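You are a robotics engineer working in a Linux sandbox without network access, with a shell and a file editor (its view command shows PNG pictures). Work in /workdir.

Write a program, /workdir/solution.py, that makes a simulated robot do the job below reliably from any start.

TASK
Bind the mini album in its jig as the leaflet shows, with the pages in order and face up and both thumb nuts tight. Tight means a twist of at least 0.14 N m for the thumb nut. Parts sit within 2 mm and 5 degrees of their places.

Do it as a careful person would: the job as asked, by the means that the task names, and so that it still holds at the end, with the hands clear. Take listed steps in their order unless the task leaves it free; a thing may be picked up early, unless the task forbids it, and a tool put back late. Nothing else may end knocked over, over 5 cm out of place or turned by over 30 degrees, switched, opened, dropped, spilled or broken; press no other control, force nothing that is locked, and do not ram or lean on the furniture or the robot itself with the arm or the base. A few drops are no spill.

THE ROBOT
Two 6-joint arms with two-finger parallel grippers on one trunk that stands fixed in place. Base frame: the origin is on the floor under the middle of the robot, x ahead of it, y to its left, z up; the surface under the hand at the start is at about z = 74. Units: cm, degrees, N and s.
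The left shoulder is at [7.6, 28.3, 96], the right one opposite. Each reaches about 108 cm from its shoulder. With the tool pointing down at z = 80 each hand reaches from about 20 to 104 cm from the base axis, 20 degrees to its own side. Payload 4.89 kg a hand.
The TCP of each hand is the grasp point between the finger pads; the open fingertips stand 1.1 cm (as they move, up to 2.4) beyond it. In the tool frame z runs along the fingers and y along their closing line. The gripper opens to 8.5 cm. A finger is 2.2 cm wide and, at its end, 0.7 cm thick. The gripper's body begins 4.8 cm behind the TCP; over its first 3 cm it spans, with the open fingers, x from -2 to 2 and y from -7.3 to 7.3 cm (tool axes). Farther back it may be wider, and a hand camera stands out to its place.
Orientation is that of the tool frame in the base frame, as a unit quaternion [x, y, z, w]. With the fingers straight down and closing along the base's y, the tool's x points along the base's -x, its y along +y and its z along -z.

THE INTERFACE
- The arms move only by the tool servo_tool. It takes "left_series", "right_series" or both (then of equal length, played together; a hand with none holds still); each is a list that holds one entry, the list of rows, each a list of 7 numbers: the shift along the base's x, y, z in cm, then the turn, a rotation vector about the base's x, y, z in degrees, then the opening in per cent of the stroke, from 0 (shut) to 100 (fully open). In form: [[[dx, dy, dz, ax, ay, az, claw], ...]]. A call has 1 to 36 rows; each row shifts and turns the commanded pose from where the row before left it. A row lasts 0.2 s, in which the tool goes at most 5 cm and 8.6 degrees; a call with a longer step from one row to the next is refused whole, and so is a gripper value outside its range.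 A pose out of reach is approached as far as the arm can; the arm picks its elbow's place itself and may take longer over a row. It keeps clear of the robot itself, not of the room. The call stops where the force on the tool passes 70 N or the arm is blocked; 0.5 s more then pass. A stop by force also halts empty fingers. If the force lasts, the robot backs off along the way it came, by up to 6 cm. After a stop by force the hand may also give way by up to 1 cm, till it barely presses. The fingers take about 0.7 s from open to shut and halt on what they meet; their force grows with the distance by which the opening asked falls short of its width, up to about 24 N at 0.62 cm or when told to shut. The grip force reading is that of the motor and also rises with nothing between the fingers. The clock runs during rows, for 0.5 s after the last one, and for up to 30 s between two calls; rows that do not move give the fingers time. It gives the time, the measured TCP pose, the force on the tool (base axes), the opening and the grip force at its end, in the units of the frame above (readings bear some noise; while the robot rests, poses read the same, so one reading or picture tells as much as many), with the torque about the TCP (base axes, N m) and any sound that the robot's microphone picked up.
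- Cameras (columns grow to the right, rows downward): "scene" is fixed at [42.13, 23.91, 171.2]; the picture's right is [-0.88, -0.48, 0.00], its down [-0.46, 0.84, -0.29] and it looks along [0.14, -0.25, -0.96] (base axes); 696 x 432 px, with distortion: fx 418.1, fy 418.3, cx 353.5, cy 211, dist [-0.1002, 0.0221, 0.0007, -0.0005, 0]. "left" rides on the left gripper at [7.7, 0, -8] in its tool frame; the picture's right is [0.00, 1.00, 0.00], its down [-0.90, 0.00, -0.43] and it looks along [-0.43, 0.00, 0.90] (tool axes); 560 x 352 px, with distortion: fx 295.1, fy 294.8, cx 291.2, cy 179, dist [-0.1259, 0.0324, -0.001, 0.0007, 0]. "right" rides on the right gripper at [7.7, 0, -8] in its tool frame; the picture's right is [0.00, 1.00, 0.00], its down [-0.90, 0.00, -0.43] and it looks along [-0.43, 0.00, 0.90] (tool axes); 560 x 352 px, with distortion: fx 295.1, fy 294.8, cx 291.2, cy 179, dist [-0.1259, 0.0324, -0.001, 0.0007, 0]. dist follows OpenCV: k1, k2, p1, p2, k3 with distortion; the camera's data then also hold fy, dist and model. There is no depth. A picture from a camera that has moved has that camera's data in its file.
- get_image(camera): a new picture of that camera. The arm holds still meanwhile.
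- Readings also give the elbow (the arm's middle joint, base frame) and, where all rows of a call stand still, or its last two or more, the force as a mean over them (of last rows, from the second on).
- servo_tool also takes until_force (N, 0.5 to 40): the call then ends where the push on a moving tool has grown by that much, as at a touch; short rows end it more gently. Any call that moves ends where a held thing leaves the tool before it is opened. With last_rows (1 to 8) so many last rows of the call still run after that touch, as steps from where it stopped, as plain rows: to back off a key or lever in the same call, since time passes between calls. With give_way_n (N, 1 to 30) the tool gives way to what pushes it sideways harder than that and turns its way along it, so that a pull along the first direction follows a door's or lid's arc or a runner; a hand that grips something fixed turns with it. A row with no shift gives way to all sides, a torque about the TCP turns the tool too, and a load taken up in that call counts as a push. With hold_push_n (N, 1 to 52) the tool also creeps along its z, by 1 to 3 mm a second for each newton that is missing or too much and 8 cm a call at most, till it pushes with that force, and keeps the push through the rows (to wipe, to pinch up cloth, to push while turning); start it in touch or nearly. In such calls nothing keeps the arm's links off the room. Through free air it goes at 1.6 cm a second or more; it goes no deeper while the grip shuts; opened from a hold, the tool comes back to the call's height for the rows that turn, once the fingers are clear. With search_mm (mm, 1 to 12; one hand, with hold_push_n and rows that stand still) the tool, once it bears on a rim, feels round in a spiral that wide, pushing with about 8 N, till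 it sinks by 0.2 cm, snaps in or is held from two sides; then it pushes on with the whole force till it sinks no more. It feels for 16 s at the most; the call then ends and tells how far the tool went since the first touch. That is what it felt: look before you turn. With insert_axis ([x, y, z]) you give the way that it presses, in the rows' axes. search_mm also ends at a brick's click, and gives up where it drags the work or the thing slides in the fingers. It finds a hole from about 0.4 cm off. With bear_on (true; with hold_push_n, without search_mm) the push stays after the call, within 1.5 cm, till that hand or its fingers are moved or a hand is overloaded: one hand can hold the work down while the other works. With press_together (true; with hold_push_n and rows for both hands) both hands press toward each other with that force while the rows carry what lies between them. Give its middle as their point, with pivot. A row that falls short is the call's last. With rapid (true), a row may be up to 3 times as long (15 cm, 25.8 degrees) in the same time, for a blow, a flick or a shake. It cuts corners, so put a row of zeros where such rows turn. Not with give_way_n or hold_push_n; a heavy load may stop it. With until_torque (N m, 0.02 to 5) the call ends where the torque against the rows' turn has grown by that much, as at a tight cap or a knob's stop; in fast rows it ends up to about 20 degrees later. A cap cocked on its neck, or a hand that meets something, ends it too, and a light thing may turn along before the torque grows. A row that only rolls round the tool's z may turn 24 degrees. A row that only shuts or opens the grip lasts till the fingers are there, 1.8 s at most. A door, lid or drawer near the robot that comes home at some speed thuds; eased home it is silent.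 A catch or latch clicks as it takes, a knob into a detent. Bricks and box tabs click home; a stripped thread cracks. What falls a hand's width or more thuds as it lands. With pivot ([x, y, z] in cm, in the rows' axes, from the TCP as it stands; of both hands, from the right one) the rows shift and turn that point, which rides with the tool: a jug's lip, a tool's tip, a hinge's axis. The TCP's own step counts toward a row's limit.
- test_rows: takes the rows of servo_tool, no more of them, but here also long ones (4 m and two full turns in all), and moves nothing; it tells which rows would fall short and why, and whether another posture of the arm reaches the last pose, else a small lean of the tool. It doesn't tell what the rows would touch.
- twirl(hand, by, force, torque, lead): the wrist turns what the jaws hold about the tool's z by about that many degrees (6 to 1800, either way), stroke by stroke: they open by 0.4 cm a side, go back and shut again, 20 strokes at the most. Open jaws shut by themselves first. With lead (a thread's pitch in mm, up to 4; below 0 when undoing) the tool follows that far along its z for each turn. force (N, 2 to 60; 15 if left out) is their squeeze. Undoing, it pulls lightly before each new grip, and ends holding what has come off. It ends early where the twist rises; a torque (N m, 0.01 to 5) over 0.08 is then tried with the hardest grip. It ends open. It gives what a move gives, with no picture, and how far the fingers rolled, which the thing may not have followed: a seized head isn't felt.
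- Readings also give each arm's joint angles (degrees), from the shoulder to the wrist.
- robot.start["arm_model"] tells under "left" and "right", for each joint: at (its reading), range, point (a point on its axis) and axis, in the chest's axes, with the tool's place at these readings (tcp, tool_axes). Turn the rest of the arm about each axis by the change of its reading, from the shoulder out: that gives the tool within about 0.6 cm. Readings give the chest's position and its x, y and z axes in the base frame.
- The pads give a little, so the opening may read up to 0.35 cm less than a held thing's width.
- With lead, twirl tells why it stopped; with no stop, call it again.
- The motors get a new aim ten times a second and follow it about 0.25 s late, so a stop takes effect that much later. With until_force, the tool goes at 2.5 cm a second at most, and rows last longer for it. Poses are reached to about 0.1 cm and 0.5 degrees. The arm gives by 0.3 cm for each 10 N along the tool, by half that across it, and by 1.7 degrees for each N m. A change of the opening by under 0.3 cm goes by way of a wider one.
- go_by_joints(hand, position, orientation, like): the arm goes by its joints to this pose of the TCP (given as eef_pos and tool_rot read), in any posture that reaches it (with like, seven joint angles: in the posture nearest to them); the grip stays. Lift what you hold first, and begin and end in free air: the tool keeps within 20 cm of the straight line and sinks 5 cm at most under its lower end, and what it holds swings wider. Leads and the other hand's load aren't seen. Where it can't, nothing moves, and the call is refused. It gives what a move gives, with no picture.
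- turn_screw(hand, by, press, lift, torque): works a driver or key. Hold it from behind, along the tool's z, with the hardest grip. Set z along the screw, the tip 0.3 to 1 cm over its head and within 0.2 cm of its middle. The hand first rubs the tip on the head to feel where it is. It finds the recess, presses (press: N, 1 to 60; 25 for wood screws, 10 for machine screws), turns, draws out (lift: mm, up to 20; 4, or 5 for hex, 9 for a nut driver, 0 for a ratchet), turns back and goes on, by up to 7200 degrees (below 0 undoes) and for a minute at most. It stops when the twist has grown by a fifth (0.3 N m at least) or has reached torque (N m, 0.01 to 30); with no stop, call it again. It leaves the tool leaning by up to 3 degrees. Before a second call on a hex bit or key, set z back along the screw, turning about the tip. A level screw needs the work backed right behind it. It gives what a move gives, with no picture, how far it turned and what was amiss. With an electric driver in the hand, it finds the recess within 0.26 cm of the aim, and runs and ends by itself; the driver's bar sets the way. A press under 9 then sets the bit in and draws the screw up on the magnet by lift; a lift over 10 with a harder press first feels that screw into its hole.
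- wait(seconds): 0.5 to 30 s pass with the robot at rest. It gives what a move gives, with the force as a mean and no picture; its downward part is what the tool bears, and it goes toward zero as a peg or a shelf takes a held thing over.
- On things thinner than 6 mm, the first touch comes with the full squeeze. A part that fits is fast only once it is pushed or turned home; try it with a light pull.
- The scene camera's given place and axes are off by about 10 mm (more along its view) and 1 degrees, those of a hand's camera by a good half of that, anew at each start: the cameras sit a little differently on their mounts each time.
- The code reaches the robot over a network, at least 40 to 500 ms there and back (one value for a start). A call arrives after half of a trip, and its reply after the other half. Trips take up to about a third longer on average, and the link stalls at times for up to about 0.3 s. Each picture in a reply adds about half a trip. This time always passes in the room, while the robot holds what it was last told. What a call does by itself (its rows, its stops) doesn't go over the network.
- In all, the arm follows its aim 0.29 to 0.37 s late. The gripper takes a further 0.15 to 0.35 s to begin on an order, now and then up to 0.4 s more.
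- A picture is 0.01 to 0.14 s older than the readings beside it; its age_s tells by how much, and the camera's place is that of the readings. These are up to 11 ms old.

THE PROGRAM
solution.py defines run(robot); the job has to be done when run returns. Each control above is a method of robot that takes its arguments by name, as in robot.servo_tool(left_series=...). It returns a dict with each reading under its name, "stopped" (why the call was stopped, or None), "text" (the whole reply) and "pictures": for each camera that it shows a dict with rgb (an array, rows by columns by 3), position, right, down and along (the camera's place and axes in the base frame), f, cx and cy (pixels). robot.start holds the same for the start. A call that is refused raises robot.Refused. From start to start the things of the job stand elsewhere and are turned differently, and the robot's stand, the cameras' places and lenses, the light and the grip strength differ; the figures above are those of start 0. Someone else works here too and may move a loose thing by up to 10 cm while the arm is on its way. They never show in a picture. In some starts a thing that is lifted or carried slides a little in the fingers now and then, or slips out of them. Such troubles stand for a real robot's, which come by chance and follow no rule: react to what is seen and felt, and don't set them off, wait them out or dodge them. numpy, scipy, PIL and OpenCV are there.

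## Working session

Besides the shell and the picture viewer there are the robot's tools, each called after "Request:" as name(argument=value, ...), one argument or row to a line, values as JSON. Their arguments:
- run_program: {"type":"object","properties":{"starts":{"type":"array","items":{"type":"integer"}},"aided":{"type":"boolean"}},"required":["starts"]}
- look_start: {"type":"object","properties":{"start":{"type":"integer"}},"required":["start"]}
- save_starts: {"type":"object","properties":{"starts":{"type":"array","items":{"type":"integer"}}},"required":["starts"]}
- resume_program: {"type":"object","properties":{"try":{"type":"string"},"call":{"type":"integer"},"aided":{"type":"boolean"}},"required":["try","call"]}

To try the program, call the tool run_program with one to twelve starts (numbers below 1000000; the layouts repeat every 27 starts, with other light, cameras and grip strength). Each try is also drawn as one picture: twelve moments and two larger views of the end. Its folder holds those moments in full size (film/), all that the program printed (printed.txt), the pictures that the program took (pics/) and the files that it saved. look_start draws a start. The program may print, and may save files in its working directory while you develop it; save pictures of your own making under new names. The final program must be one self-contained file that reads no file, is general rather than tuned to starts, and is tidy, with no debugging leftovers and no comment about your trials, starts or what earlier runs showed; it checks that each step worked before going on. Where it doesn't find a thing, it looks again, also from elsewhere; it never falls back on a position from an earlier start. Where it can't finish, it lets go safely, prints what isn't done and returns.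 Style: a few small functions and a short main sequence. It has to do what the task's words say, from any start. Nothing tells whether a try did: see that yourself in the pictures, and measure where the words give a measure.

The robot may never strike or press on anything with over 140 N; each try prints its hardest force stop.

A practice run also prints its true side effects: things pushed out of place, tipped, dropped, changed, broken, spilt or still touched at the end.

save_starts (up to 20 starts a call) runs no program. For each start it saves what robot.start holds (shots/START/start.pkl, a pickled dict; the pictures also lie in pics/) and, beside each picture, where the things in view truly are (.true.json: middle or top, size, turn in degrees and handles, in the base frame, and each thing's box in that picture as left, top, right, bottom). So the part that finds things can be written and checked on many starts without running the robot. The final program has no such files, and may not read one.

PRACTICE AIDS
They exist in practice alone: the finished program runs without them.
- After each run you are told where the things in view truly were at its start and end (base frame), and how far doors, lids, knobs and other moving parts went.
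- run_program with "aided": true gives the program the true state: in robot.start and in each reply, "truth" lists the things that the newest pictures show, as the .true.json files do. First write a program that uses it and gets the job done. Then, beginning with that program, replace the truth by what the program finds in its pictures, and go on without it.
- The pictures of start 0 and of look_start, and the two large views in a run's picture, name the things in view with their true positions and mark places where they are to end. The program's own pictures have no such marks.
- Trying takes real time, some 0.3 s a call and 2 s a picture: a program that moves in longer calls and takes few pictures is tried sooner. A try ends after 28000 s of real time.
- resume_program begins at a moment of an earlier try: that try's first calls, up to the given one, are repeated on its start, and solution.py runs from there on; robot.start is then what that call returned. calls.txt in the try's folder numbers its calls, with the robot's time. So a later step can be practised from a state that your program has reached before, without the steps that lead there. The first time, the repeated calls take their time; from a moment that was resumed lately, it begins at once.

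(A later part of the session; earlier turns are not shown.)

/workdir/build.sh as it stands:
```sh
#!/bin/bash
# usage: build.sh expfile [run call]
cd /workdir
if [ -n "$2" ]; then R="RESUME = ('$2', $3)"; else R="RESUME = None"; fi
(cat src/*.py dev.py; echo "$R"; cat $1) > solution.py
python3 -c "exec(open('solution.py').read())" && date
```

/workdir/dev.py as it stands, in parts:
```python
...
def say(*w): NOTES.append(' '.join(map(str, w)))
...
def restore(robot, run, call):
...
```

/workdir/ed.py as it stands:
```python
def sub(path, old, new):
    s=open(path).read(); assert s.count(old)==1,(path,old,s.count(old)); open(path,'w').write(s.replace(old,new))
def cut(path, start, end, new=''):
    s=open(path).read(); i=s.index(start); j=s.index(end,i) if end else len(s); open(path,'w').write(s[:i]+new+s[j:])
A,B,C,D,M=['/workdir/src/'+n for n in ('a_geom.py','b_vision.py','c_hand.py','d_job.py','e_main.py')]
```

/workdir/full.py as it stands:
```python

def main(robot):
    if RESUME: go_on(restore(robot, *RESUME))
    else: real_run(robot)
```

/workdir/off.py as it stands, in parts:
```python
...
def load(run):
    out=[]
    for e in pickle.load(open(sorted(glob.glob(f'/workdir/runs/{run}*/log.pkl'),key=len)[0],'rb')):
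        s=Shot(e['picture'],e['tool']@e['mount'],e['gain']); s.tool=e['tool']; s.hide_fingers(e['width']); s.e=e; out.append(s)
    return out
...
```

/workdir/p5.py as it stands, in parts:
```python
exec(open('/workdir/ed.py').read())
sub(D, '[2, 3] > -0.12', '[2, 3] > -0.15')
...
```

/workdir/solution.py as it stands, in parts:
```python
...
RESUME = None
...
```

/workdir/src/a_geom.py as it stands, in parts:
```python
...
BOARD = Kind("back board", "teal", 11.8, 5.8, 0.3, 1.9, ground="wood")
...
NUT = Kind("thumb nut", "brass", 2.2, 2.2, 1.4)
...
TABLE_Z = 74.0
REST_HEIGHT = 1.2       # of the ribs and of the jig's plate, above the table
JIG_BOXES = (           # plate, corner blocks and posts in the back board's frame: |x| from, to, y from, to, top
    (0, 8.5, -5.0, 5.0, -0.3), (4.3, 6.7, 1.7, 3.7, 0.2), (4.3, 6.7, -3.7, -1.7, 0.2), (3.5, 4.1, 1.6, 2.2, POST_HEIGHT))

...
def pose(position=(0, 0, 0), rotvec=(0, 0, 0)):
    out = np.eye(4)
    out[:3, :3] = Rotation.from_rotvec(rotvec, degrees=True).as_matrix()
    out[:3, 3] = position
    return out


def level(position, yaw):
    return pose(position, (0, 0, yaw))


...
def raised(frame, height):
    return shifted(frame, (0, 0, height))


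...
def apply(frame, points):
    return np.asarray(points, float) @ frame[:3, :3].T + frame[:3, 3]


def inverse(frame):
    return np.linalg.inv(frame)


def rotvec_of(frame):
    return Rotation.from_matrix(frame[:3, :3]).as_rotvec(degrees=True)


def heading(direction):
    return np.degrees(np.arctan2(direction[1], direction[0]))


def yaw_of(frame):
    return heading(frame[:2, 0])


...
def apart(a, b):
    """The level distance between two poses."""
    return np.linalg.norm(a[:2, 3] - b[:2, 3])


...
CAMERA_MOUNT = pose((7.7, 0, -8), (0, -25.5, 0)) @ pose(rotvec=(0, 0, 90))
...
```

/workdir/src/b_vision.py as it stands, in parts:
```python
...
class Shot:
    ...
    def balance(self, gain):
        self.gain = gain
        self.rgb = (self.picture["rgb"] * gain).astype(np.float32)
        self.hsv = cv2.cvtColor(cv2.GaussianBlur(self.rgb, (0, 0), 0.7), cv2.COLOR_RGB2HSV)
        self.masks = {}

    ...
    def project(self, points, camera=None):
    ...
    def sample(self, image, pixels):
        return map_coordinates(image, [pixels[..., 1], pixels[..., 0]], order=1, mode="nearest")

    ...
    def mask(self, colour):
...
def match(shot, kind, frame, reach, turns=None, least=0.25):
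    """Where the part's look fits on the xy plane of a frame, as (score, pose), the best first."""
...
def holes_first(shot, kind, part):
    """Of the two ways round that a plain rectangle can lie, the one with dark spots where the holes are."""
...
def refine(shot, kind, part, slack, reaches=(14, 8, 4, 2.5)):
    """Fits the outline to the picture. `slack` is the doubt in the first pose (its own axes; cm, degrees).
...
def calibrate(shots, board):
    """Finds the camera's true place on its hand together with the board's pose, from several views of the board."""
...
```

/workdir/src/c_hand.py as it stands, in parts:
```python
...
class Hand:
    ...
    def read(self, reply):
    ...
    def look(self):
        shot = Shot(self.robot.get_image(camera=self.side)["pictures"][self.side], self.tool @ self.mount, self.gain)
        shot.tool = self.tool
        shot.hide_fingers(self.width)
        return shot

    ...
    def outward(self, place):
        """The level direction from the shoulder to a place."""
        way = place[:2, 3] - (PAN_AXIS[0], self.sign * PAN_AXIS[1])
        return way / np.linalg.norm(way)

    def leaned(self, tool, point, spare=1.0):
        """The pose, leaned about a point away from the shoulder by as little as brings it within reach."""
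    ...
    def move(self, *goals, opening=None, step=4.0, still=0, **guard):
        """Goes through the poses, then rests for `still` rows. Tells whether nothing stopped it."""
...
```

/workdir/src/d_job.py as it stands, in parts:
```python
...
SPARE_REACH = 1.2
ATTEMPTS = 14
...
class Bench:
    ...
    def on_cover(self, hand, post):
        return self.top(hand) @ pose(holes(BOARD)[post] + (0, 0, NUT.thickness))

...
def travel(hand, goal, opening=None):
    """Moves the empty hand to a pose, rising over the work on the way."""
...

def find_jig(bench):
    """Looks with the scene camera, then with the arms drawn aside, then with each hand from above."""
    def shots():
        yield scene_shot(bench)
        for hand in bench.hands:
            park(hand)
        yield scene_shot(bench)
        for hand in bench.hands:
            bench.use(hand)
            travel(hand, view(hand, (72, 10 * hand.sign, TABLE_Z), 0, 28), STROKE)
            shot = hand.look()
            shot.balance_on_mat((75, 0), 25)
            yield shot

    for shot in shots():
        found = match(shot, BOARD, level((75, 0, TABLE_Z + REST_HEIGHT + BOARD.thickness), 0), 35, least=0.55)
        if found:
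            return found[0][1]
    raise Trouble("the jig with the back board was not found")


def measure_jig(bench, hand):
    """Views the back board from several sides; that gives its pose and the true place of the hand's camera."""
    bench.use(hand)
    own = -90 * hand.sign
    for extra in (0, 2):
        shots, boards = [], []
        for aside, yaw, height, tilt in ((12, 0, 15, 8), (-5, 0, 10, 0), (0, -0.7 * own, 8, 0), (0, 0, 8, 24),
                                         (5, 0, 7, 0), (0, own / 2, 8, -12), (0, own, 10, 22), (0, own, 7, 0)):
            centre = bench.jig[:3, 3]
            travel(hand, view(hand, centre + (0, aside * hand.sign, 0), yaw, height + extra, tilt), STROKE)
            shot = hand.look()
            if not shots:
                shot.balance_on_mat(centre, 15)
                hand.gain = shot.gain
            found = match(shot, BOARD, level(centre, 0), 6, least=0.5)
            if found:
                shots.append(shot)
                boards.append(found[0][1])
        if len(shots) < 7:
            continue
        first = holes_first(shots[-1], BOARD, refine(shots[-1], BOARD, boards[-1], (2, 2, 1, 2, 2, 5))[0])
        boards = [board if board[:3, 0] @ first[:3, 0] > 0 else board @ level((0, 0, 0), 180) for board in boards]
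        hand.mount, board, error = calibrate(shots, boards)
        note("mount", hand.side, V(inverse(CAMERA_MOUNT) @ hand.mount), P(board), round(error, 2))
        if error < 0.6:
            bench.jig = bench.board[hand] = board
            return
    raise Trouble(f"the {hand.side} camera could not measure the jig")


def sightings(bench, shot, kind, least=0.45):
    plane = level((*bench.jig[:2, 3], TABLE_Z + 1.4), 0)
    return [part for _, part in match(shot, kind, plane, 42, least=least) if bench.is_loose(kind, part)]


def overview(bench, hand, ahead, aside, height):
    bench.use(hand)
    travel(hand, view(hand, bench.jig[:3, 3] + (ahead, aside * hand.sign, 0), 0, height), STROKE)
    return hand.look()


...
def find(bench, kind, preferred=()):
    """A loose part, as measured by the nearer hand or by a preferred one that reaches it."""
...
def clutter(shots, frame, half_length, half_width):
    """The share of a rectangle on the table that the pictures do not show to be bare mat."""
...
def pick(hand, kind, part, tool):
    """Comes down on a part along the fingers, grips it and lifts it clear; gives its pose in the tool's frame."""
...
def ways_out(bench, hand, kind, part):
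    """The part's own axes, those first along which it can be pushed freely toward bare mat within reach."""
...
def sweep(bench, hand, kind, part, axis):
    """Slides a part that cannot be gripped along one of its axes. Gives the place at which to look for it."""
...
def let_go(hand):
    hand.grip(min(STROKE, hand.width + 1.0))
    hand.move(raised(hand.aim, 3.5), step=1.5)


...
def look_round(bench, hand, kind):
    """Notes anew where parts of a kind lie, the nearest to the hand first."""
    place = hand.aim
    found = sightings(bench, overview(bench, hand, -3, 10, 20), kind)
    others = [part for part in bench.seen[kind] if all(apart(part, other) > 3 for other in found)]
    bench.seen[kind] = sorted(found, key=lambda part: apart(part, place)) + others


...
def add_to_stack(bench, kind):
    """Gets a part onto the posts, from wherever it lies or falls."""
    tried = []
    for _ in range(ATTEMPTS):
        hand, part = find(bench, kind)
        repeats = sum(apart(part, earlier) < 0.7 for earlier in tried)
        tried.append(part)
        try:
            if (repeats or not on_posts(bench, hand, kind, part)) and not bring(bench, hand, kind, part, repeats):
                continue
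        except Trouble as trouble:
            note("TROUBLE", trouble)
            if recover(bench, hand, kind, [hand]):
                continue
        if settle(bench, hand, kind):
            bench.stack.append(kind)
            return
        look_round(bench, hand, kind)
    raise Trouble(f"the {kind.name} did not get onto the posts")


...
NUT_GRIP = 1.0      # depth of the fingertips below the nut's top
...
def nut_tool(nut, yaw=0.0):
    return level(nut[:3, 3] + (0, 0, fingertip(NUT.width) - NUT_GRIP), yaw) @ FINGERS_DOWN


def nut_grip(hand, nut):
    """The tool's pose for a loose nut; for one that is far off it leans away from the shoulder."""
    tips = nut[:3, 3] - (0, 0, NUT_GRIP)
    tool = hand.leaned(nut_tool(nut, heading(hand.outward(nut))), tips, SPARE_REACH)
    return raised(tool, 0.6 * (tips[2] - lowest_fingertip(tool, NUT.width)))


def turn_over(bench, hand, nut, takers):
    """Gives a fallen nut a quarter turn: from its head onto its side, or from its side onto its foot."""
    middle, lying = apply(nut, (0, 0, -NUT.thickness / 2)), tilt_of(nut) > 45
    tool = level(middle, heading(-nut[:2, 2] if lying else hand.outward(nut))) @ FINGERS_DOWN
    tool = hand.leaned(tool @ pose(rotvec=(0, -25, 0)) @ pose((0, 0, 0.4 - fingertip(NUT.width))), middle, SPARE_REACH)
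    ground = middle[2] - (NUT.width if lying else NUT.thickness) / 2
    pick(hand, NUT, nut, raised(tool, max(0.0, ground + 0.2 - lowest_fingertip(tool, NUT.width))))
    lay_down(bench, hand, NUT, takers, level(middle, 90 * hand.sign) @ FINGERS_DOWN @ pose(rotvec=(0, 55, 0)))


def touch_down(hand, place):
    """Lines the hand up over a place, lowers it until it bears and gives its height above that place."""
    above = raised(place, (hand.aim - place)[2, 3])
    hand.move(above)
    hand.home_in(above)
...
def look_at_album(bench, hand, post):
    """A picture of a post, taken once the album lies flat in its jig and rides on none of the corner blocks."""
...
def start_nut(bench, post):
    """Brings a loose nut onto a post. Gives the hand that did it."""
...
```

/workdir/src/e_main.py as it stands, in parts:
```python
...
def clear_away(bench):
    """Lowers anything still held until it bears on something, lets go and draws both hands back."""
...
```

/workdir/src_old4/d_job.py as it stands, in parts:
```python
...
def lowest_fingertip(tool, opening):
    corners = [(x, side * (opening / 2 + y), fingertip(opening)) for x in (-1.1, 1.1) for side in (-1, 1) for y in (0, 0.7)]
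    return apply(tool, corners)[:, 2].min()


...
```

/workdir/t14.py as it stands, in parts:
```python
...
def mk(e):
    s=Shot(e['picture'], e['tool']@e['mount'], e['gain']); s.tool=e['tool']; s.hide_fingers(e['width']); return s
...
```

View /workdir/my/a.png

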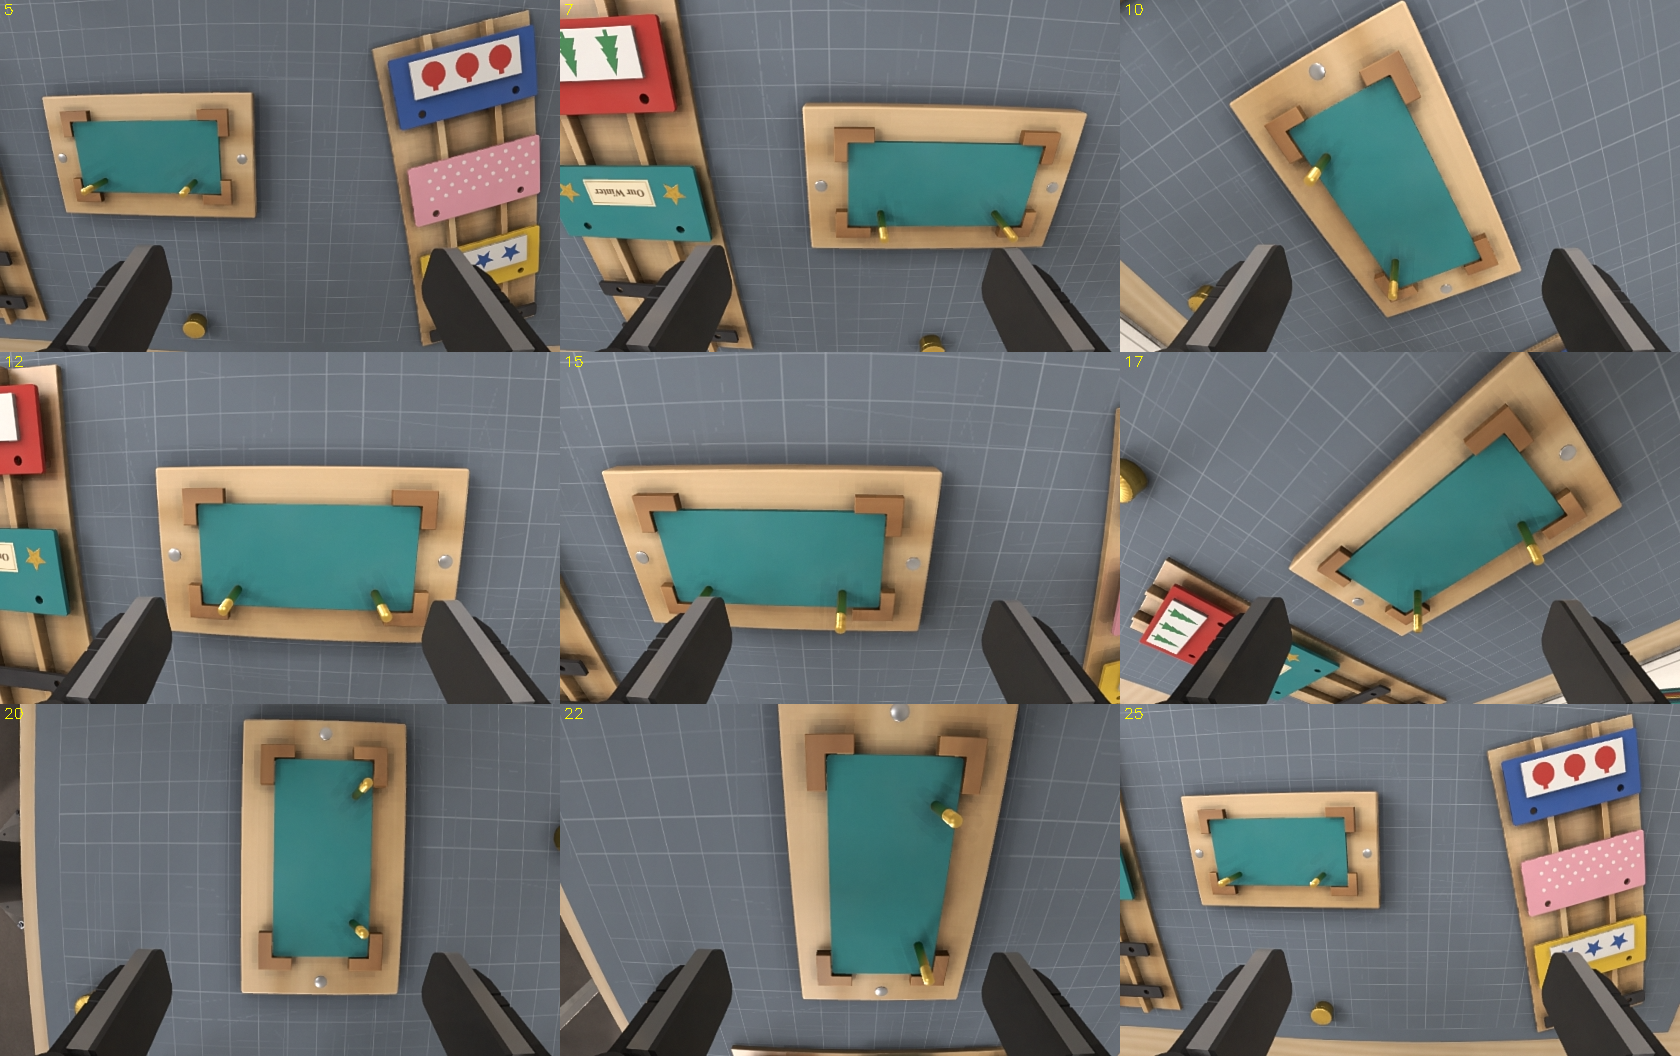

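View /workdir/my/b.png

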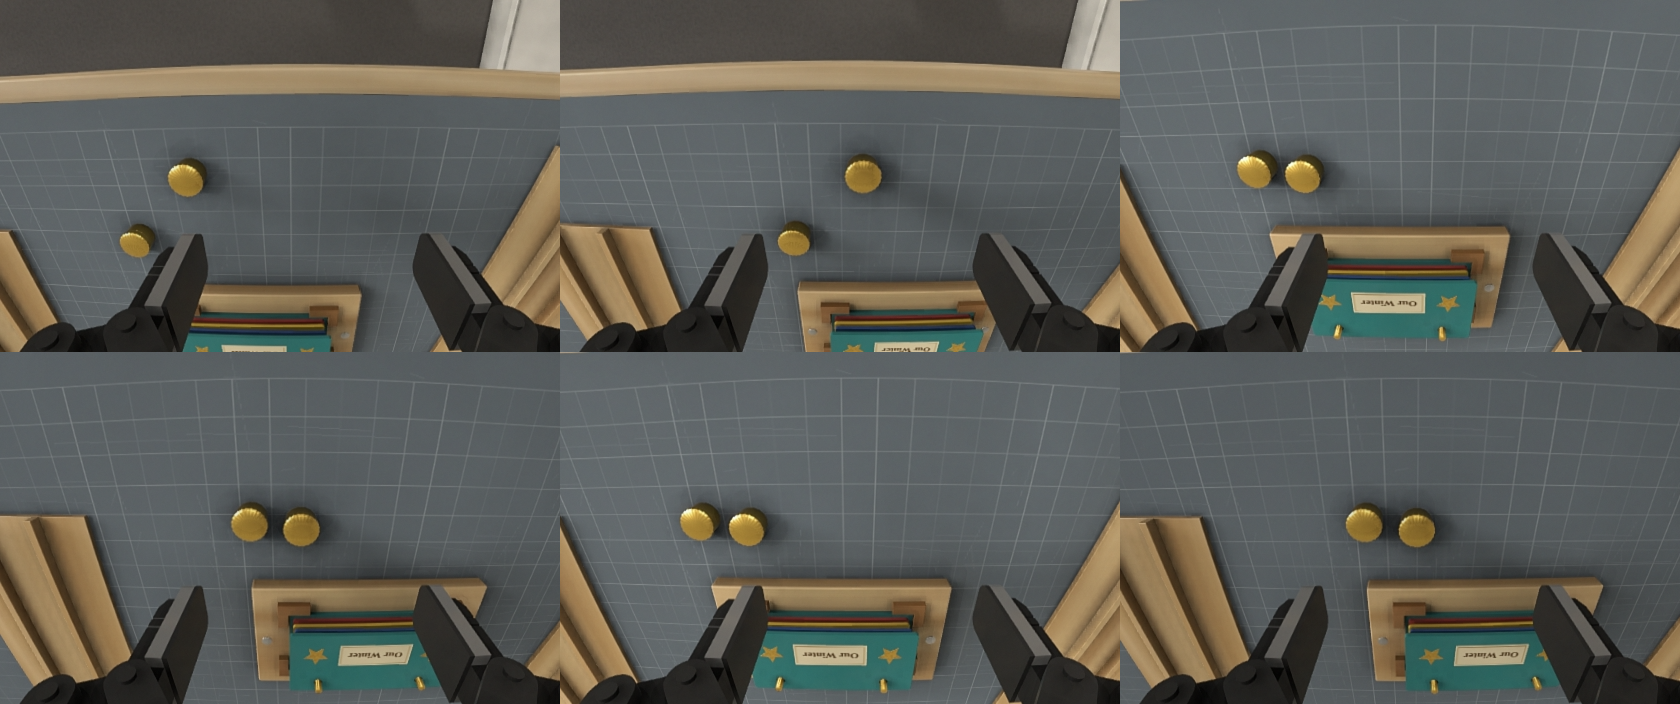

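```bash
cd /workdir && cat > t23.py <<'E'
from t14 import *
L=pickle.load(open('runs/060_start82/log.pkl','rb'))
print([np.round(e['gain'],2) for e in L[:3]])
for e in L[:8]:
    s=mk(e); f=match(s,BOARD,level((81.1,3,75.5),0),6,least=0.1)
    b=level((81.1,3,75.5),-90)
    h=lambda p:[np.median(s.sample(s.hsv[...,c],s.project(apply(b,np.add(p,np.random.randn(30,3)*(.1,.1,0)))))).round(2) for c in range(3)]
    print(round(f[0][0],2) if f else None,'teal',np.array(h((0,0,0))),'wood',np.array(h((0,-4,-.3))),'mat',np.array(h((0,-8,-1.5))))
for st in ('060_start76','060_start77','060_start78','060_start81','060_start84'):
    e=pickle.load(open(f'runs/{st}/log.pkl','rb'))[1]; s=mk(e); print(st,np.round(e['gain'],2))
E
python3 t23.py
```

```text
[np.float64(1.0), array([0.95, 1.  , 1.03]), array([0.95, 1.  , 1.03])]
0.62 teal [179.07   0.55 120.22] wood [ 34.18   0.35 196.15] mat [213.06   0.12 115.54]
0.43 teal [181.42   0.56 127.89] wood [ 37.13   0.31 202.64] mat [210.1    0.18 130.44]
0.43 teal [181.69   0.56 127.87] wood [ 37.94   0.31 208.87] mat [210.21   0.19 134.9 ]
0.39 teal [181.99   0.57 140.35] wood [ 37.2    0.29 215.73] mat [211.97   0.18 134.67]
0.38 teal [182.36   0.57 135.37] wood [ 37.61   0.31 210.81] mat [211.14   0.18 136.4 ]
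0.4 teal [181.5    0.56 121.63] wood [ 36.89   0.31 206.61] mat [208.48   0.18 128.84]
0.45 teal [182.39   0.56 128.39] wood [ 36.74   0.29 205.59] mat [209.22   0.19 124.71]
0.42 teal [180.88   0.56 110.88] wood [ 36.84   0.28 193.59] mat [210.06   0.18 123.28]
060_start76 [1.02 1.   1.04]
060_start77 [0.98 1.   1.11]
060_start78 [1.04 1.   1.02]
060_start81 [0.98 1.   0.98]
060_start84 [0.95 1.   1.08]
```

```bash
cd /workdir && cat > t23.py <<'E'
from t14 import *
L=pickle.load(open('runs/060_start82/log.pkl','rb'))
s=mk(L[1]); 
ims=[np.dstack([s.mask(c)*255]*3).astype(np.uint8) for c in ('teal','wood')]
cv2.imwrite('my/a.png',np.hstack([s.rgb[...,::-1].clip(0,255).astype(np.uint8)]+ims))
E
python3 t23.py
```

```text
(no output)
```

View /workdir/my/a.png

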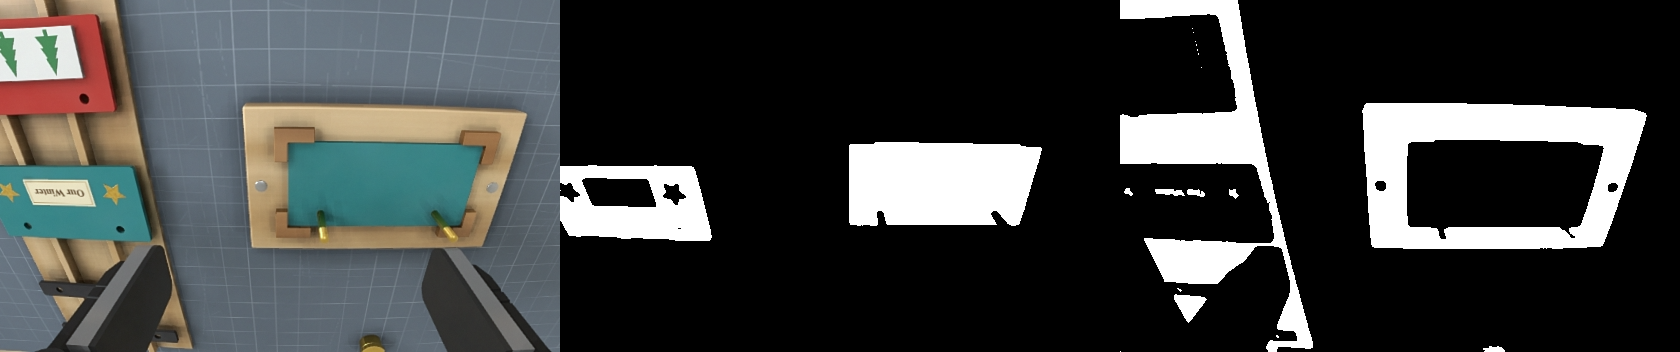

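```bash
cd /workdir && cat > t23.py <<'E'
from t14 import *
import time
def note(*a): pass
L=pickle.load(open('runs/060_start82/log.pkl','rb'))
shots=[mk(e) for e in L[:8]]
for s in shots[1:]: s.balance(L[1]['gain'])
boards=[]
for s in shots:
    t=time.time()
    fs=[(match(s,BOARD,level((81.1,3,75.5+h),0),6,least=0.1)[0],h) for h in (-2,-1,0,1,2,3)]
    print([round(float(f[0][0]),2) for f in fs],round(time.time()-t,1))
    boards.append(max(fs,key=lambda f:f[0][0])[0][1])
first = holes_first(shots[-1], BOARD, refine(shots[-1], BOARD, boards[-1], (2, 2, 1, 2, 2, 5))[0])
boards = [board if board[:3, 0] @ first[:3, 0] > 0 else board @ level((0, 0, 0), 180) for board in boards]
m,b,err=calibrate(shots,boards); d=inverse(CAMERA_MOUNT)@m
print(d[:3,3],rotvec_of(d),b[:3,3],yaw_of(b),err)
E
python3 t23.py; grep -h "^mount" runs/0[56]*/notes.txt | awk '{print}' | sed 's/[][]/ /g' | awk '{print $5}' | sort -n | uniq | sed -n '1,4p;$p' | tr '\n' ' '; grep -h "^mount" runs/0[56]*/notes.txt | sed 's/[][]/ /g' | awk '{print $5}' | sort -n | uniq | tail -5 | tr '\n' ' '; grep -n "given_pose\|picture\[\"position" src/*.py
```

```text
[0.37, 0.45, 0.62, 0.92, 0.95, 0.84] 2.2
[0.22, 0.33, 0.43, 0.79, 0.93, 0.83] 2.2
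[0.22, 0.28, 0.43, 0.78, 0.95, 0.79] 2.2
[0.21, 0.27, 0.39, 0.65, 0.87, 0.81] 2.1
[0.22, 0.28, 0.38, 0.67, 0.83, 0.75] 2.1
[0.19, 0.25, 0.4, 0.83, 0.93, 0.72] 2.1
[0.26, 0.36, 0.45, 0.76, 0.96, 0.87] 2.3
[0.18, 0.28, 0.42, 0.77, 0.95, 0.77] 2.0
[-0.22  0.07  2.12] [-0.19 -0.04 -0.57] [81.1   2.99 75.49] -90.09464414963469 0.2051864120237409
-1.26 -1.1 -1.03 -1.02 1.41 1.03 1.13 1.14 1.39 1.41 src/b_vision.py:17:        self.camera = self.given_pose(picture) if camera is None else camera
src/b_vision.py:24:    def given_pose(picture):
src/b_vision.py:26:        return pose(picture["position"], Rotation.from_matrix(axes).as_rotvec(degrees=True))
src/b_vision.py:374:    given = [Shot.given_pose(shot.picture) @ inverse(CAMERA_MOUNT) for shot in shots]
```

```bash
cd /workdir && sed -n '/^def clutter/,/^def free_spot/p' src/d_job.py; cat > p6.py <<'E'
exec(open('/workdir/ed.py').read())
sub(D, '''def find_jig(bench):''', '''def match_board(shot, centre, reach, heights):
    """The back board's pose, or None. An unmeasured camera may show it too large or too small, as if at another height."""
    planes = [level((*centre[:2], BOARD_Z + height), 0) for height in heights]
    found = [fit for plane in planes for fit in match(shot, BOARD, plane, reach, least=0.55)]
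    return max(found, key=lambda fit: fit[0])[1] if found else None


def find_jig(bench):''')
sub(D, '''        found = match(shot, BOARD, level((75, 0, TABLE_Z + REST_HEIGHT + BOARD.thickness), 0), 35, least=0.55)
        if found:
            return found[0][1]
''', '''        for heights in ((0,), (-3, 3)):
            board = match_board(shot, (75, 0), 35, heights)
            if board is not None:
                return raised(board, BOARD_Z - board[2, 3])
''')
sub(D, '''            found = match(shot, BOARD, level(centre, 0), 6, least=0.5)
            if found:
                shots.append(shot)
                boards.append(found[0][1])
''', '''            board = match_board(shot, centre, 7, (-2.6, -1.3, 0, 1.3, 2.6))
            if board is not None:
                shots.append(shot)
                boards.append(board)
''')
sub(A, '''REST_HEIGHT = 1.2       # of the ribs and of the jig's plate, above the table
''', '''REST_HEIGHT = 1.2       # of the ribs and of the jig's plate, above the table
BOARD_Z = TABLE_Z + REST_HEIGHT + BOARD.thickness
''')
sub(B, 'TABLE_Z + REST_HEIGHT + BOARD.thickness)', 'BOARD_Z)')
cut(D, 'def nut_grip(hand, nut):', 'def turn_over(', '''def nut_grip(hand, nut):
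    """The tool's pose for a loose nut, with both fingers over bare mat; if it is far off, leaning away from the shoulder."""
    shot, ahead = hand.look(), heading(hand.outward(nut))

    def drawback(turn):
        middle = level(nut[:3, 3] - (0, 0, NUT.thickness / 2), ahead + turn)
        return sum(clutter([shot], middle @ pose((0, aside, 0)), 1.25, 0.5) for aside in (-2.25, 2.25)) + abs(turn) / 1000

    tips = nut[:3, 3] - (0, 0, NUT_GRIP)
    note("x turns", np.round([drawback(turn) for turn in range(-90, 91, 15)], 2))
    tool = hand.leaned(nut_tool(nut, ahead + min(range(-90, 91, 15), key=drawback)), tips, SPARE_REACH)
    return raised(tool, 0.6 * (tips[2] - lowest_fingertip(tool, NUT.width)))


def push_clear(bench, hand, nut, choice):
    """Slides a nut that the fingers do not get at toward bare mat."""
    top = level(apply(nut, (0, 0, -NUT.thickness / 2)) + (0, 0, NUT.thickness / 2), yaw_of(bench.jig))
    bench.seen[NUT].insert(0, sweep(bench, hand, NUT, top, ways_out(bench, hand, NUT, top)[choice]))


''')
sub(D, '''    for _ in range(ATTEMPTS):
        look_at_album(bench, bench.busy, post)
        hand, nut = find(bench, NUT, turners)
        try:
''', '''    tried = []
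    for _ in range(ATTEMPTS):
        look_at_album(bench, bench.busy, post)
        hand, nut = find(bench, NUT, turners)
        repeats = sum(apart(nut, earlier) < 0.7 for earlier in tried)
        tried.append(nut)
        try:
            if repeats % 3 == 2:
                push_clear(bench, hand, nut, repeats // 3 % 4)
                continue
''')
E
python3 p6.py; cat > exp18.py <<'E'

_find = find
N = [0]
def main(robot):
    bench = restore(robot, *RESUME)
    right, left = bench.hands
    # put one nut next to the other, then fasten the first and push the second
    hand, nut = find(bench, NUT, [left])
    hand2, other = find(bench, NUT, [left])
    hand, nut = hand2, other
    first = level((71.2, -0.6, 75.4), 0) if apart(other, level((71.2, -0.6, 0), 0)) > 2 else level((76.3, -5.3, 75.4), 0)
    for _ in range(3):
        try:
            pick(hand, NUT, nut, nut_grip(hand, nut)); break
        except Trouble as e:
            say('TROUBLE', e); let_go(hand); look_round(bench, hand, NUT); hand, nut = find(bench, NUT, [left])
    found = sightings(bench, overview(bench, hand, -3, 10, 20), NUT)
    say('found', *map(P, found))
    first = min(found, key=lambda p: p[0, 3])
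    goal = nut_tool(level((first[0, 3] + 1.0, first[1, 3] + 2.6, 75.4), 0), 70)
    travel(hand, raised(goal, 2)); hand.move(raised(goal, -1), step=0.5, until_force=2.5); let_go(hand)
    look_round(bench, hand, NUT)
    hand = start_nut(bench, 0); bench.nuts_on.append(bench.on_cover(hand, 0))
    hand, nut = find(bench, NUT, [left])
    push_clear(bench, hand, nut, 0)
    hand, nut = find(bench, NUT, [left])
    push_clear(bench, hand, nut, 1)
    hand, nut = find(bench, NUT, [left])
    clear_away(bench)
E
./build.sh exp18.py 060_start80 221
```

```text
def clutter(shots, frame, half_length, half_width):
    """The share of a rectangle on the table that the pictures do not show to be bare mat."""
    x, y = np.meshgrid(np.arange(-half_length, half_length + 0.1, 0.5), np.arange(-half_width, half_width + 0.1, 0.5))
    points = apply(frame, np.stack([x, y, 0 * x], -1))
    shown, taken = False, False
    for shot in shots:
        pixels = shot.project(points)
        shown |= shot.sees(pixels)
        taken |= shot.sees(pixels) & (shot.sample(shot.hsv[..., 0], pixels) < 170)
    return np.mean(taken | ~shown)


def free_spot(bench, hand, kind, takers, attitude):
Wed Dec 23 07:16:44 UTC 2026
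```

Request:
resume_program(
  try="060_start80",
  call=221,
)

```text
start 80: the program ran to its end; ended at 494 s after 87 calls; force stops 0; side effects: none; picture: runs/061_start80/film.png
truly, at the start (base frame, cm): album page middle [80.1, -22.9, 75.4], turned -91.0 degrees; spacer strip middle [97.7, 24.9, 75.3], turned -101.0 degrees; album page middle [90.5, 26.3, 75.4], turned -101.0 degrees; spacer strip middle [97.6, -23.1, 75.3], turned -91.0 degrees; album page middle [74.0, 29.4, 75.4], turned -101.0 degrees; spacer strip middle [102.9, -23.2, 75.3], turned -91.0 degrees; album page middle [82.3, 27.8, 75.3], turned -101.0 degrees; album cover middle [89.1, -23.0, 75.3], turned -91.0 degrees; thumb nut middle [76.3, -5.3, 74.7], turned -129.0 degrees; thumb nut middle [71.2, -0.6, 74.7], turned -32.0 degrees; ribbed rest middle [85.1, 27.3, 74.6], turned -101.0 degrees; album back board middle [86.1, 3.0, 76.8], turned -90.0 degrees; ribbed rest middle [91.1, -23.1, 74.6], turned -91.0 degrees
truly, at the end (base frame, cm): album page middle [86.2, 3.0, 75.7], turned -90.0 degrees; album page middle [86.2, 3.0, 76.2], turned -90.0 degrees; album page middle [86.2, 3.0, 76.7], turned -91.0 degrees; album cover middle [86.1, 3.0, 77.4], turned -90.0 degrees; thumb nut middle [88.0, 6.8, 78.7], turned -159.0 degrees; thumb nut middle [71.2, -0.3, 74.7], turned -28.0 degrees; ribbed rest middle [85.1, 27.3, 74.6], turned -101.0 degrees; clock tower middle [76.7, -64.0, 76.0], turned -90.0 degrees
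```

```bash
cd /workdir && cat runs/061_start80/printed.txt; grep -v "^stroke\|^twist\|^above\|^hole\|^x bed" runs/061_start80/notes.txt | cut -c1-150 | sed 's/stopped in row/st/; s/(left hand).*//; s/(right hand).*//'
```

```text
look thumb nut [71.17 -0.55 75.43 | 0.0 t0.0] 0.96 0.96
look thumb nut [76.37 -5.32 75.36 | 0.0 t0.0] 0.96 0.98
x turns [0.09 0.08 0.06 0.04 0.03 0.02 0.   0.02 0.03 0.04 0.06 0.08 0.09]
grip [76.43 -5.3  76.72] F [-0.07 -0.07  0.04] w 1.45 
TROUBLE the grip on the thumb nut failed
look thumb nut [78.08 0.17 75.37 | -0.0 t0.0] 0.96 0.99
x turns [0.2  0.3  0.39 0.27 0.14 0.07 0.   0.02 0.03 0.04 0.06 0.13 0.2 ]
grip [78.2   0.18 76.81] F [-0.26  0.01  0.2 ] w 2.16 
found [77.83 0.48 75.40 | 0.0 t0.0]
album [-0.07  0.13  0.09] [-0.56  0.23  0.12] 0.96 0.17
look thumb nut [78.05 0.25 75.37 | -0.0 t0.0] 0.96 0.98
x turns [0.2  0.24 0.39 0.21 0.14 0.07 0.   0.02 0.03 0.04 0.06 0.13 0.2 ]
grip [78.03  0.22 76.74] F [0.07 0.14 0.14] w 2.15 
carried [87.89  6.77 82.22] F [ 0.5  0.  -0.2] w 2.15 
touch -0.41 [88.03  6.79 80.73] F [0.4 0.4 1.1] w 2.15 st 6 
sunk -0.42 [88.03  6.79 80.72] F [-0.5  0.   1. ] w 2.15 
album [-0.04  0.14  0.08] [-0.79  0.15 -0.15] 0.78 0.16
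nut [-0.01  0.04  0.52] [-0. -0.  0.] 1.0 [1.] [0.87 1.   0.89]
look thumb nut [71.17 -0.55 75.47 | -0.0 t0.0] 0.96 0.97
x ways [0.15 0.15 0.   0.74]
x down 1 [68.94 -0.54 76.4 ] F [-0.4  0.7  0.5] w 0.0 st 12 
x swept [75.48 -0.51 76.4 ] F [-2.5 -0.5  2.8] w 0.0 
look thumb nut [77.83 -0.38 75.45 | 0.0 t0.0] 0.96 0.95
x ways [0.46 0.15 1.76 0.36]
x down 1 [80.18 -0.36 76.99] F [ 0.6 -0.1  0.1] w 0.0 st 12 
x swept [73.6  -0.35 76.4 ] F [1.3 1.1 2.3] w 0.0 
look thumb nut [71.24 -0.31 75.40 | -0.0 t0.0] 0.92 0.97
```

```bash
cd /workdir; cat > t24.py <<'E'
from t14 import *
import re
L=pickle.load(open('runs/060_start80/log.pkl','rb'))
class H:
    def outward(s,p):
        w=p[:2,3]-(6,42); return w/np.linalg.norm(w)
    def look(s): return s.shot
    def leaned(s,t,*a): return t
def note(*a): print(*a)
k=0
for e in L:
    n=[x for x in e.get('notes',[]) if x.startswith('look thumb')]
    if e['who']=='locate_nut' and n and k<4:
        k+=1; p=[float(v) for v in re.findall(r'-?\d+\.\d+',n[0])[:2]]
        h=H(); h.shot=mk(e); t=nut_grip(h,level((*p,75.4),0)); print(p,'closing direction',t[:2,1])
E
python3 t24.py; sed -n '/^NUT_GRIP/,$p' src/d_job.py | grep -v "^ *\(note\|state\)("
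```

```text
[71.2, -0.56] closing direction [0.55 0.84]
[76.7, -2.14] closing direction [0.88 0.47]
[76.77, -2.04] closing direction [0.88 0.47]
[76.87, -2.02] closing direction [0.88 0.47]
NUT_GRIP = 1.0      # depth of the fingertips below the nut's top
NUT_TORQUE = 0.19   # N m; what is asked of the wrist
NUT_TIGHT = 0.15    # N m; what will do where the pads slip first
HALF_STROKE = 143   # degrees
NUT_OPEN, NUT_LIGHT = NUT.width + 0.9, NUT.width - 0.35
ALBUM_PLAY = (0.3, 0.3, 0.3, 5, 3, 2)


def nut_tool(nut, yaw=0.0):
    return level(nut[:3, 3] + (0, 0, fingertip(NUT.width) - NUT_GRIP), yaw) @ FINGERS_DOWN


def nut_grip(hand, nut):
    """The tool's pose for a loose nut, with both fingers over bare mat; if it is far off, leaning away from the shoulder."""
    shot, ahead = hand.look(), heading(hand.outward(nut))

    def drawback(turn):
        middle = level(nut[:3, 3] - (0, 0, NUT.thickness / 2), ahead + turn)
        return sum(clutter([shot], middle @ pose((0, aside, 0)), 1.25, 0.5) for aside in (-2.25, 2.25)) + abs(turn) / 1000

    tips = nut[:3, 3] - (0, 0, NUT_GRIP)
    tool = hand.leaned(nut_tool(nut, ahead + min(range(-90, 91, 15), key=drawback)), tips, SPARE_REACH)
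    return raised(tool, 0.6 * (tips[2] - lowest_fingertip(tool, NUT.width)))


def push_clear(bench, hand, nut, choice):
    """Slides a nut that the fingers do not get at toward bare mat."""
    top = level(apply(nut, (0, 0, -NUT.thickness / 2)) + (0, 0, NUT.thickness / 2), yaw_of(bench.jig))
    bench.seen[NUT].insert(0, sweep(bench, hand, NUT, top, ways_out(bench, hand, NUT, top)[choice]))


def turn_over(bench, hand, nut, takers):
    """Gives a fallen nut a quarter turn: from its head onto its side, or from its side onto its foot."""
    middle, lying = apply(nut, (0, 0, -NUT.thickness / 2)), tilt_of(nut) > 45
    tool = level(middle, heading(-nut[:2, 2] if lying else hand.outward(nut))) @ FINGERS_DOWN
    tool = hand.leaned(tool @ pose(rotvec=(0, -25, 0)) @ pose((0, 0, 0.4 - fingertip(NUT.width))), middle, SPARE_REACH)
    ground = middle[2] - (NUT.width if lying else NUT.thickness) / 2
    pick(hand, NUT, nut, raised(tool, max(0.0, ground + 0.2 - lowest_fingertip(tool, NUT.width))))
    lay_down(bench, hand, NUT, takers, level(middle, 90 * hand.sign) @ FINGERS_DOWN @ pose(rotvec=(0, 55, 0)))


def touch_down(hand, place):
    """Lines the hand up over a place, lowers it until it bears and gives its height above that place."""
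    above = raised(place, (hand.aim - place)[2, 3])
    hand.move(above)
    hand.home_in(above)
    hand.move(raised(place, -0.9), step=0.25, until_force=3)
    if hand.is_empty():
        raise Trouble("the thumb nut has left the fingers")
    return (hand.tool - place)[2, 3]


def album_follows(bench, hand):
    """Lifts the held nut by less than the height of the corner blocks and tells whether the album comes along."""
    low = hand.tool
    held = inverse(low) @ refine(hand.look(), COVER, bench.top(hand), ALBUM_PLAY)[0]
    for height in (0.25, 0.35, 0.45):
        if (hand.tool - low)[2, 3] < 0.22:
            hand.move(raised(low, height), still=1)
    seen = refine(hand.look(), COVER, hand.tool @ held, (0.1, 0.1, 0.5, 0.5, 0.5, 0.5), (8, 4, 2.5))[0]
    return (seen - hand.tool @ held)[2, 3] > -0.15


def set_on_post(bench, hand, post, held):
    """Feels for the place where the held nut catches on a post, and starts its thread under a light push.

    The pads keep the nut midway between them, but it may have slid along them, and down as well."""
    tool = level(bench.on_tip(hand, post)[:3, 3], 0) @ FINGERS_DOWN @ pose(-held[:3, 3] * (1, 0, 1))
    carry(hand, NUT, raised(tool, 1.1))
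    hand.move(raised(tool, 0.45), step=0.25, until_force=3)
    for x, y in sorted(product(range(-3, 4), (0, 1, -1)), key=lambda way: np.hypot(way[0], 1.5 * way[1]))[:15]:
        place = shifted(tool, (0.15 * x, 0.15 * y, 0))
        height = touch_down(hand, place)
        if height < -0.27:
            break
        if album_follows(bench, hand):
            hand.work_down(raised(hand.aim, (place - hand.aim)[2, 3] + height))
            break
    else:
        raise Trouble("the thumb nut does not find the post")
    hand.roll(-60, NUT_LIGHT, hold_push_n=2, until_torque=0.1)
    let_go(hand)


def run_down(hand):
    """Spins the nut down its thread in long strokes with a light grip, until it begins to bear."""
    for stroke in range(9):
        free = hand.roll(hand.middle_yaw - HALF_STROKE, NUT_LIGHT, until_torque=0.1)
        if not free:
            return
        hand.roll(hand.middle_yaw + HALF_STROKE, NUT_OPEN)


def tighten(hand):
    """Twists the nut by small steps with the hardest grip, lets go and tells whether it took the torque."""
    hand.roll(0, NUT_OPEN)
    hand.grip(0)
    most = 0.0
    for yaw in range(-12, -121, -12):
        free = hand.roll(yaw, 0, step=4.1, until_torque=max(0.03, NUT_TORQUE - hand.twist))
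        most = max(most, hand.twist if free else NUT_TORQUE)
        if most > NUT_TORQUE - 0.02:
            break
    let_go(hand)
    return most >= NUT_TIGHT


def look_at_album(bench, hand, post):
    """A picture of a post, taken once the album lies flat in its jig and rides on none of the corner blocks."""
    cover = bench.top(hand)
    for attempt in range(6):
        travel(hand, view(hand, bench.on_cover(hand, post)[:3, 3], 0, 4), NUT.width + 3)
        shot = hand.look()
        seen, agree = refine(shot, COVER, cover, ALBUM_PLAY)
        misses = np.linalg.norm(apply(seen - cover, outline(COVER)[0]) * (0.6, 0.6, 1), axis=1)
        if agree > 0.35 and misses.max() < 0.2 + 0.03 * attempt:
            return shot
        travel(hand, view(hand, cover[:3, 3], 0, 7, -15), STROKE)
        seen, agree = measure(hand.look(), COVER, raised(cover, 0.3), (0.6, 0.6, 0.4, 6, 3, 5))
        reseat(bench, hand, seen, cover)
    raise Trouble("the album does not lie flat in its jig")


def nut_gap(bench, hand, post):
    """How far the nut on a post stands above the cover, or None if no nut is seen there."""
    seat, shot = bench.on_cover(hand, post), look_at_album(bench, hand, post)
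    nut, agree = refine(shot, NUT, seat, (0.05, 0.05, 0.6, 0.01, 0.01, 0.01))
    fits = fitness(shot, NUT, [raised(seat, height) for height in (0, 0.5, 1.0)])
    return None if fits.max() < 0.45 else nut[2, 3] - seat[2, 3] if agree > 0.45 else 0.5 * fits.argmax()


def reach_round(bench, hand, post):
    """Brings the open fingers down round the nut on a post."""
    bench.use(hand)
    tool = nut_tool(bench.on_cover(hand, post))
    travel(hand, raised(tool, 2.0), NUT_OPEN)
    hand.home_in(raised(tool, 2.0), 0.1)
    if not hand.move(tool, step=0.5, until_force=4):
        raise Trouble("the fingers do not pass round the thumb nut")
    hand.home_in(tool, 0.08)


def start_nut(bench, post):
    """Brings a loose nut onto a post. Gives the hand that did it."""
    spare = {hand: hand.spare_reach(nut_tool(bench.on_tip(hand, post))) for hand in bench.hands}
    turners = [hand for hand in bench.hands if spare[hand] >= min(SPARE_REACH, max(spare.values()))]
    tried = []
    for _ in range(ATTEMPTS):
        look_at_album(bench, bench.busy, post)
        hand, nut = find(bench, NUT, turners)
        repeats = sum(apart(nut, earlier) < 0.7 for earlier in tried)
        tried.append(nut)
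        try:
            if repeats % 3 == 2:
                push_clear(bench, hand, nut, repeats // 3 % 4)
                continue
            if nut[2, 2] < 0.7:
                turn_over(bench, hand, nut, turners)
                continue
            held = pick(hand, NUT, nut, nut_grip(hand, nut))
            if hand not in turners or tilt_of(hand.aim) > 0.5:
                lay_down(bench, hand, NUT, turners, hand.aim)
                continue
            set_on_post(bench, hand, post, held)
        except Trouble as trouble:
            if recover(bench, hand, NUT, turners):
                continue
        if hand in turners and nut_gap(bench, hand, post) is not None:
            return hand
        look_round(bench, hand, NUT)
    raise Trouble("no thumb nut got onto the post")


def fasten(bench, post):
    """Screws a nut onto a post until it is tight and seen to bear on the cover. Gives the hand that did it."""
    gap = None
    for _ in range(3):
        if gap is None:
            hand = start_nut(bench, post)
        reach_round(bench, hand, post)
        run_down(hand)
        tight = tighten(hand)
        gap = nut_gap(bench, hand, post)
        if tight and gap is not None and gap < 0.2:
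            bench.nuts_on.append(bench.on_cover(hand, post))
            return hand
    raise Trouble("a thumb nut does not get tight")


def retighten(bench, hand, post):
    """The second nut may take load off the first, so that one is tried again."""
    reach_round(bench, hand, post)
    if not tighten(hand):
        raise Trouble("the first thumb nut does not get tight")
```

```bash
cd /workdir && ./build.sh full.py
```

```text
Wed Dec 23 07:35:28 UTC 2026
```

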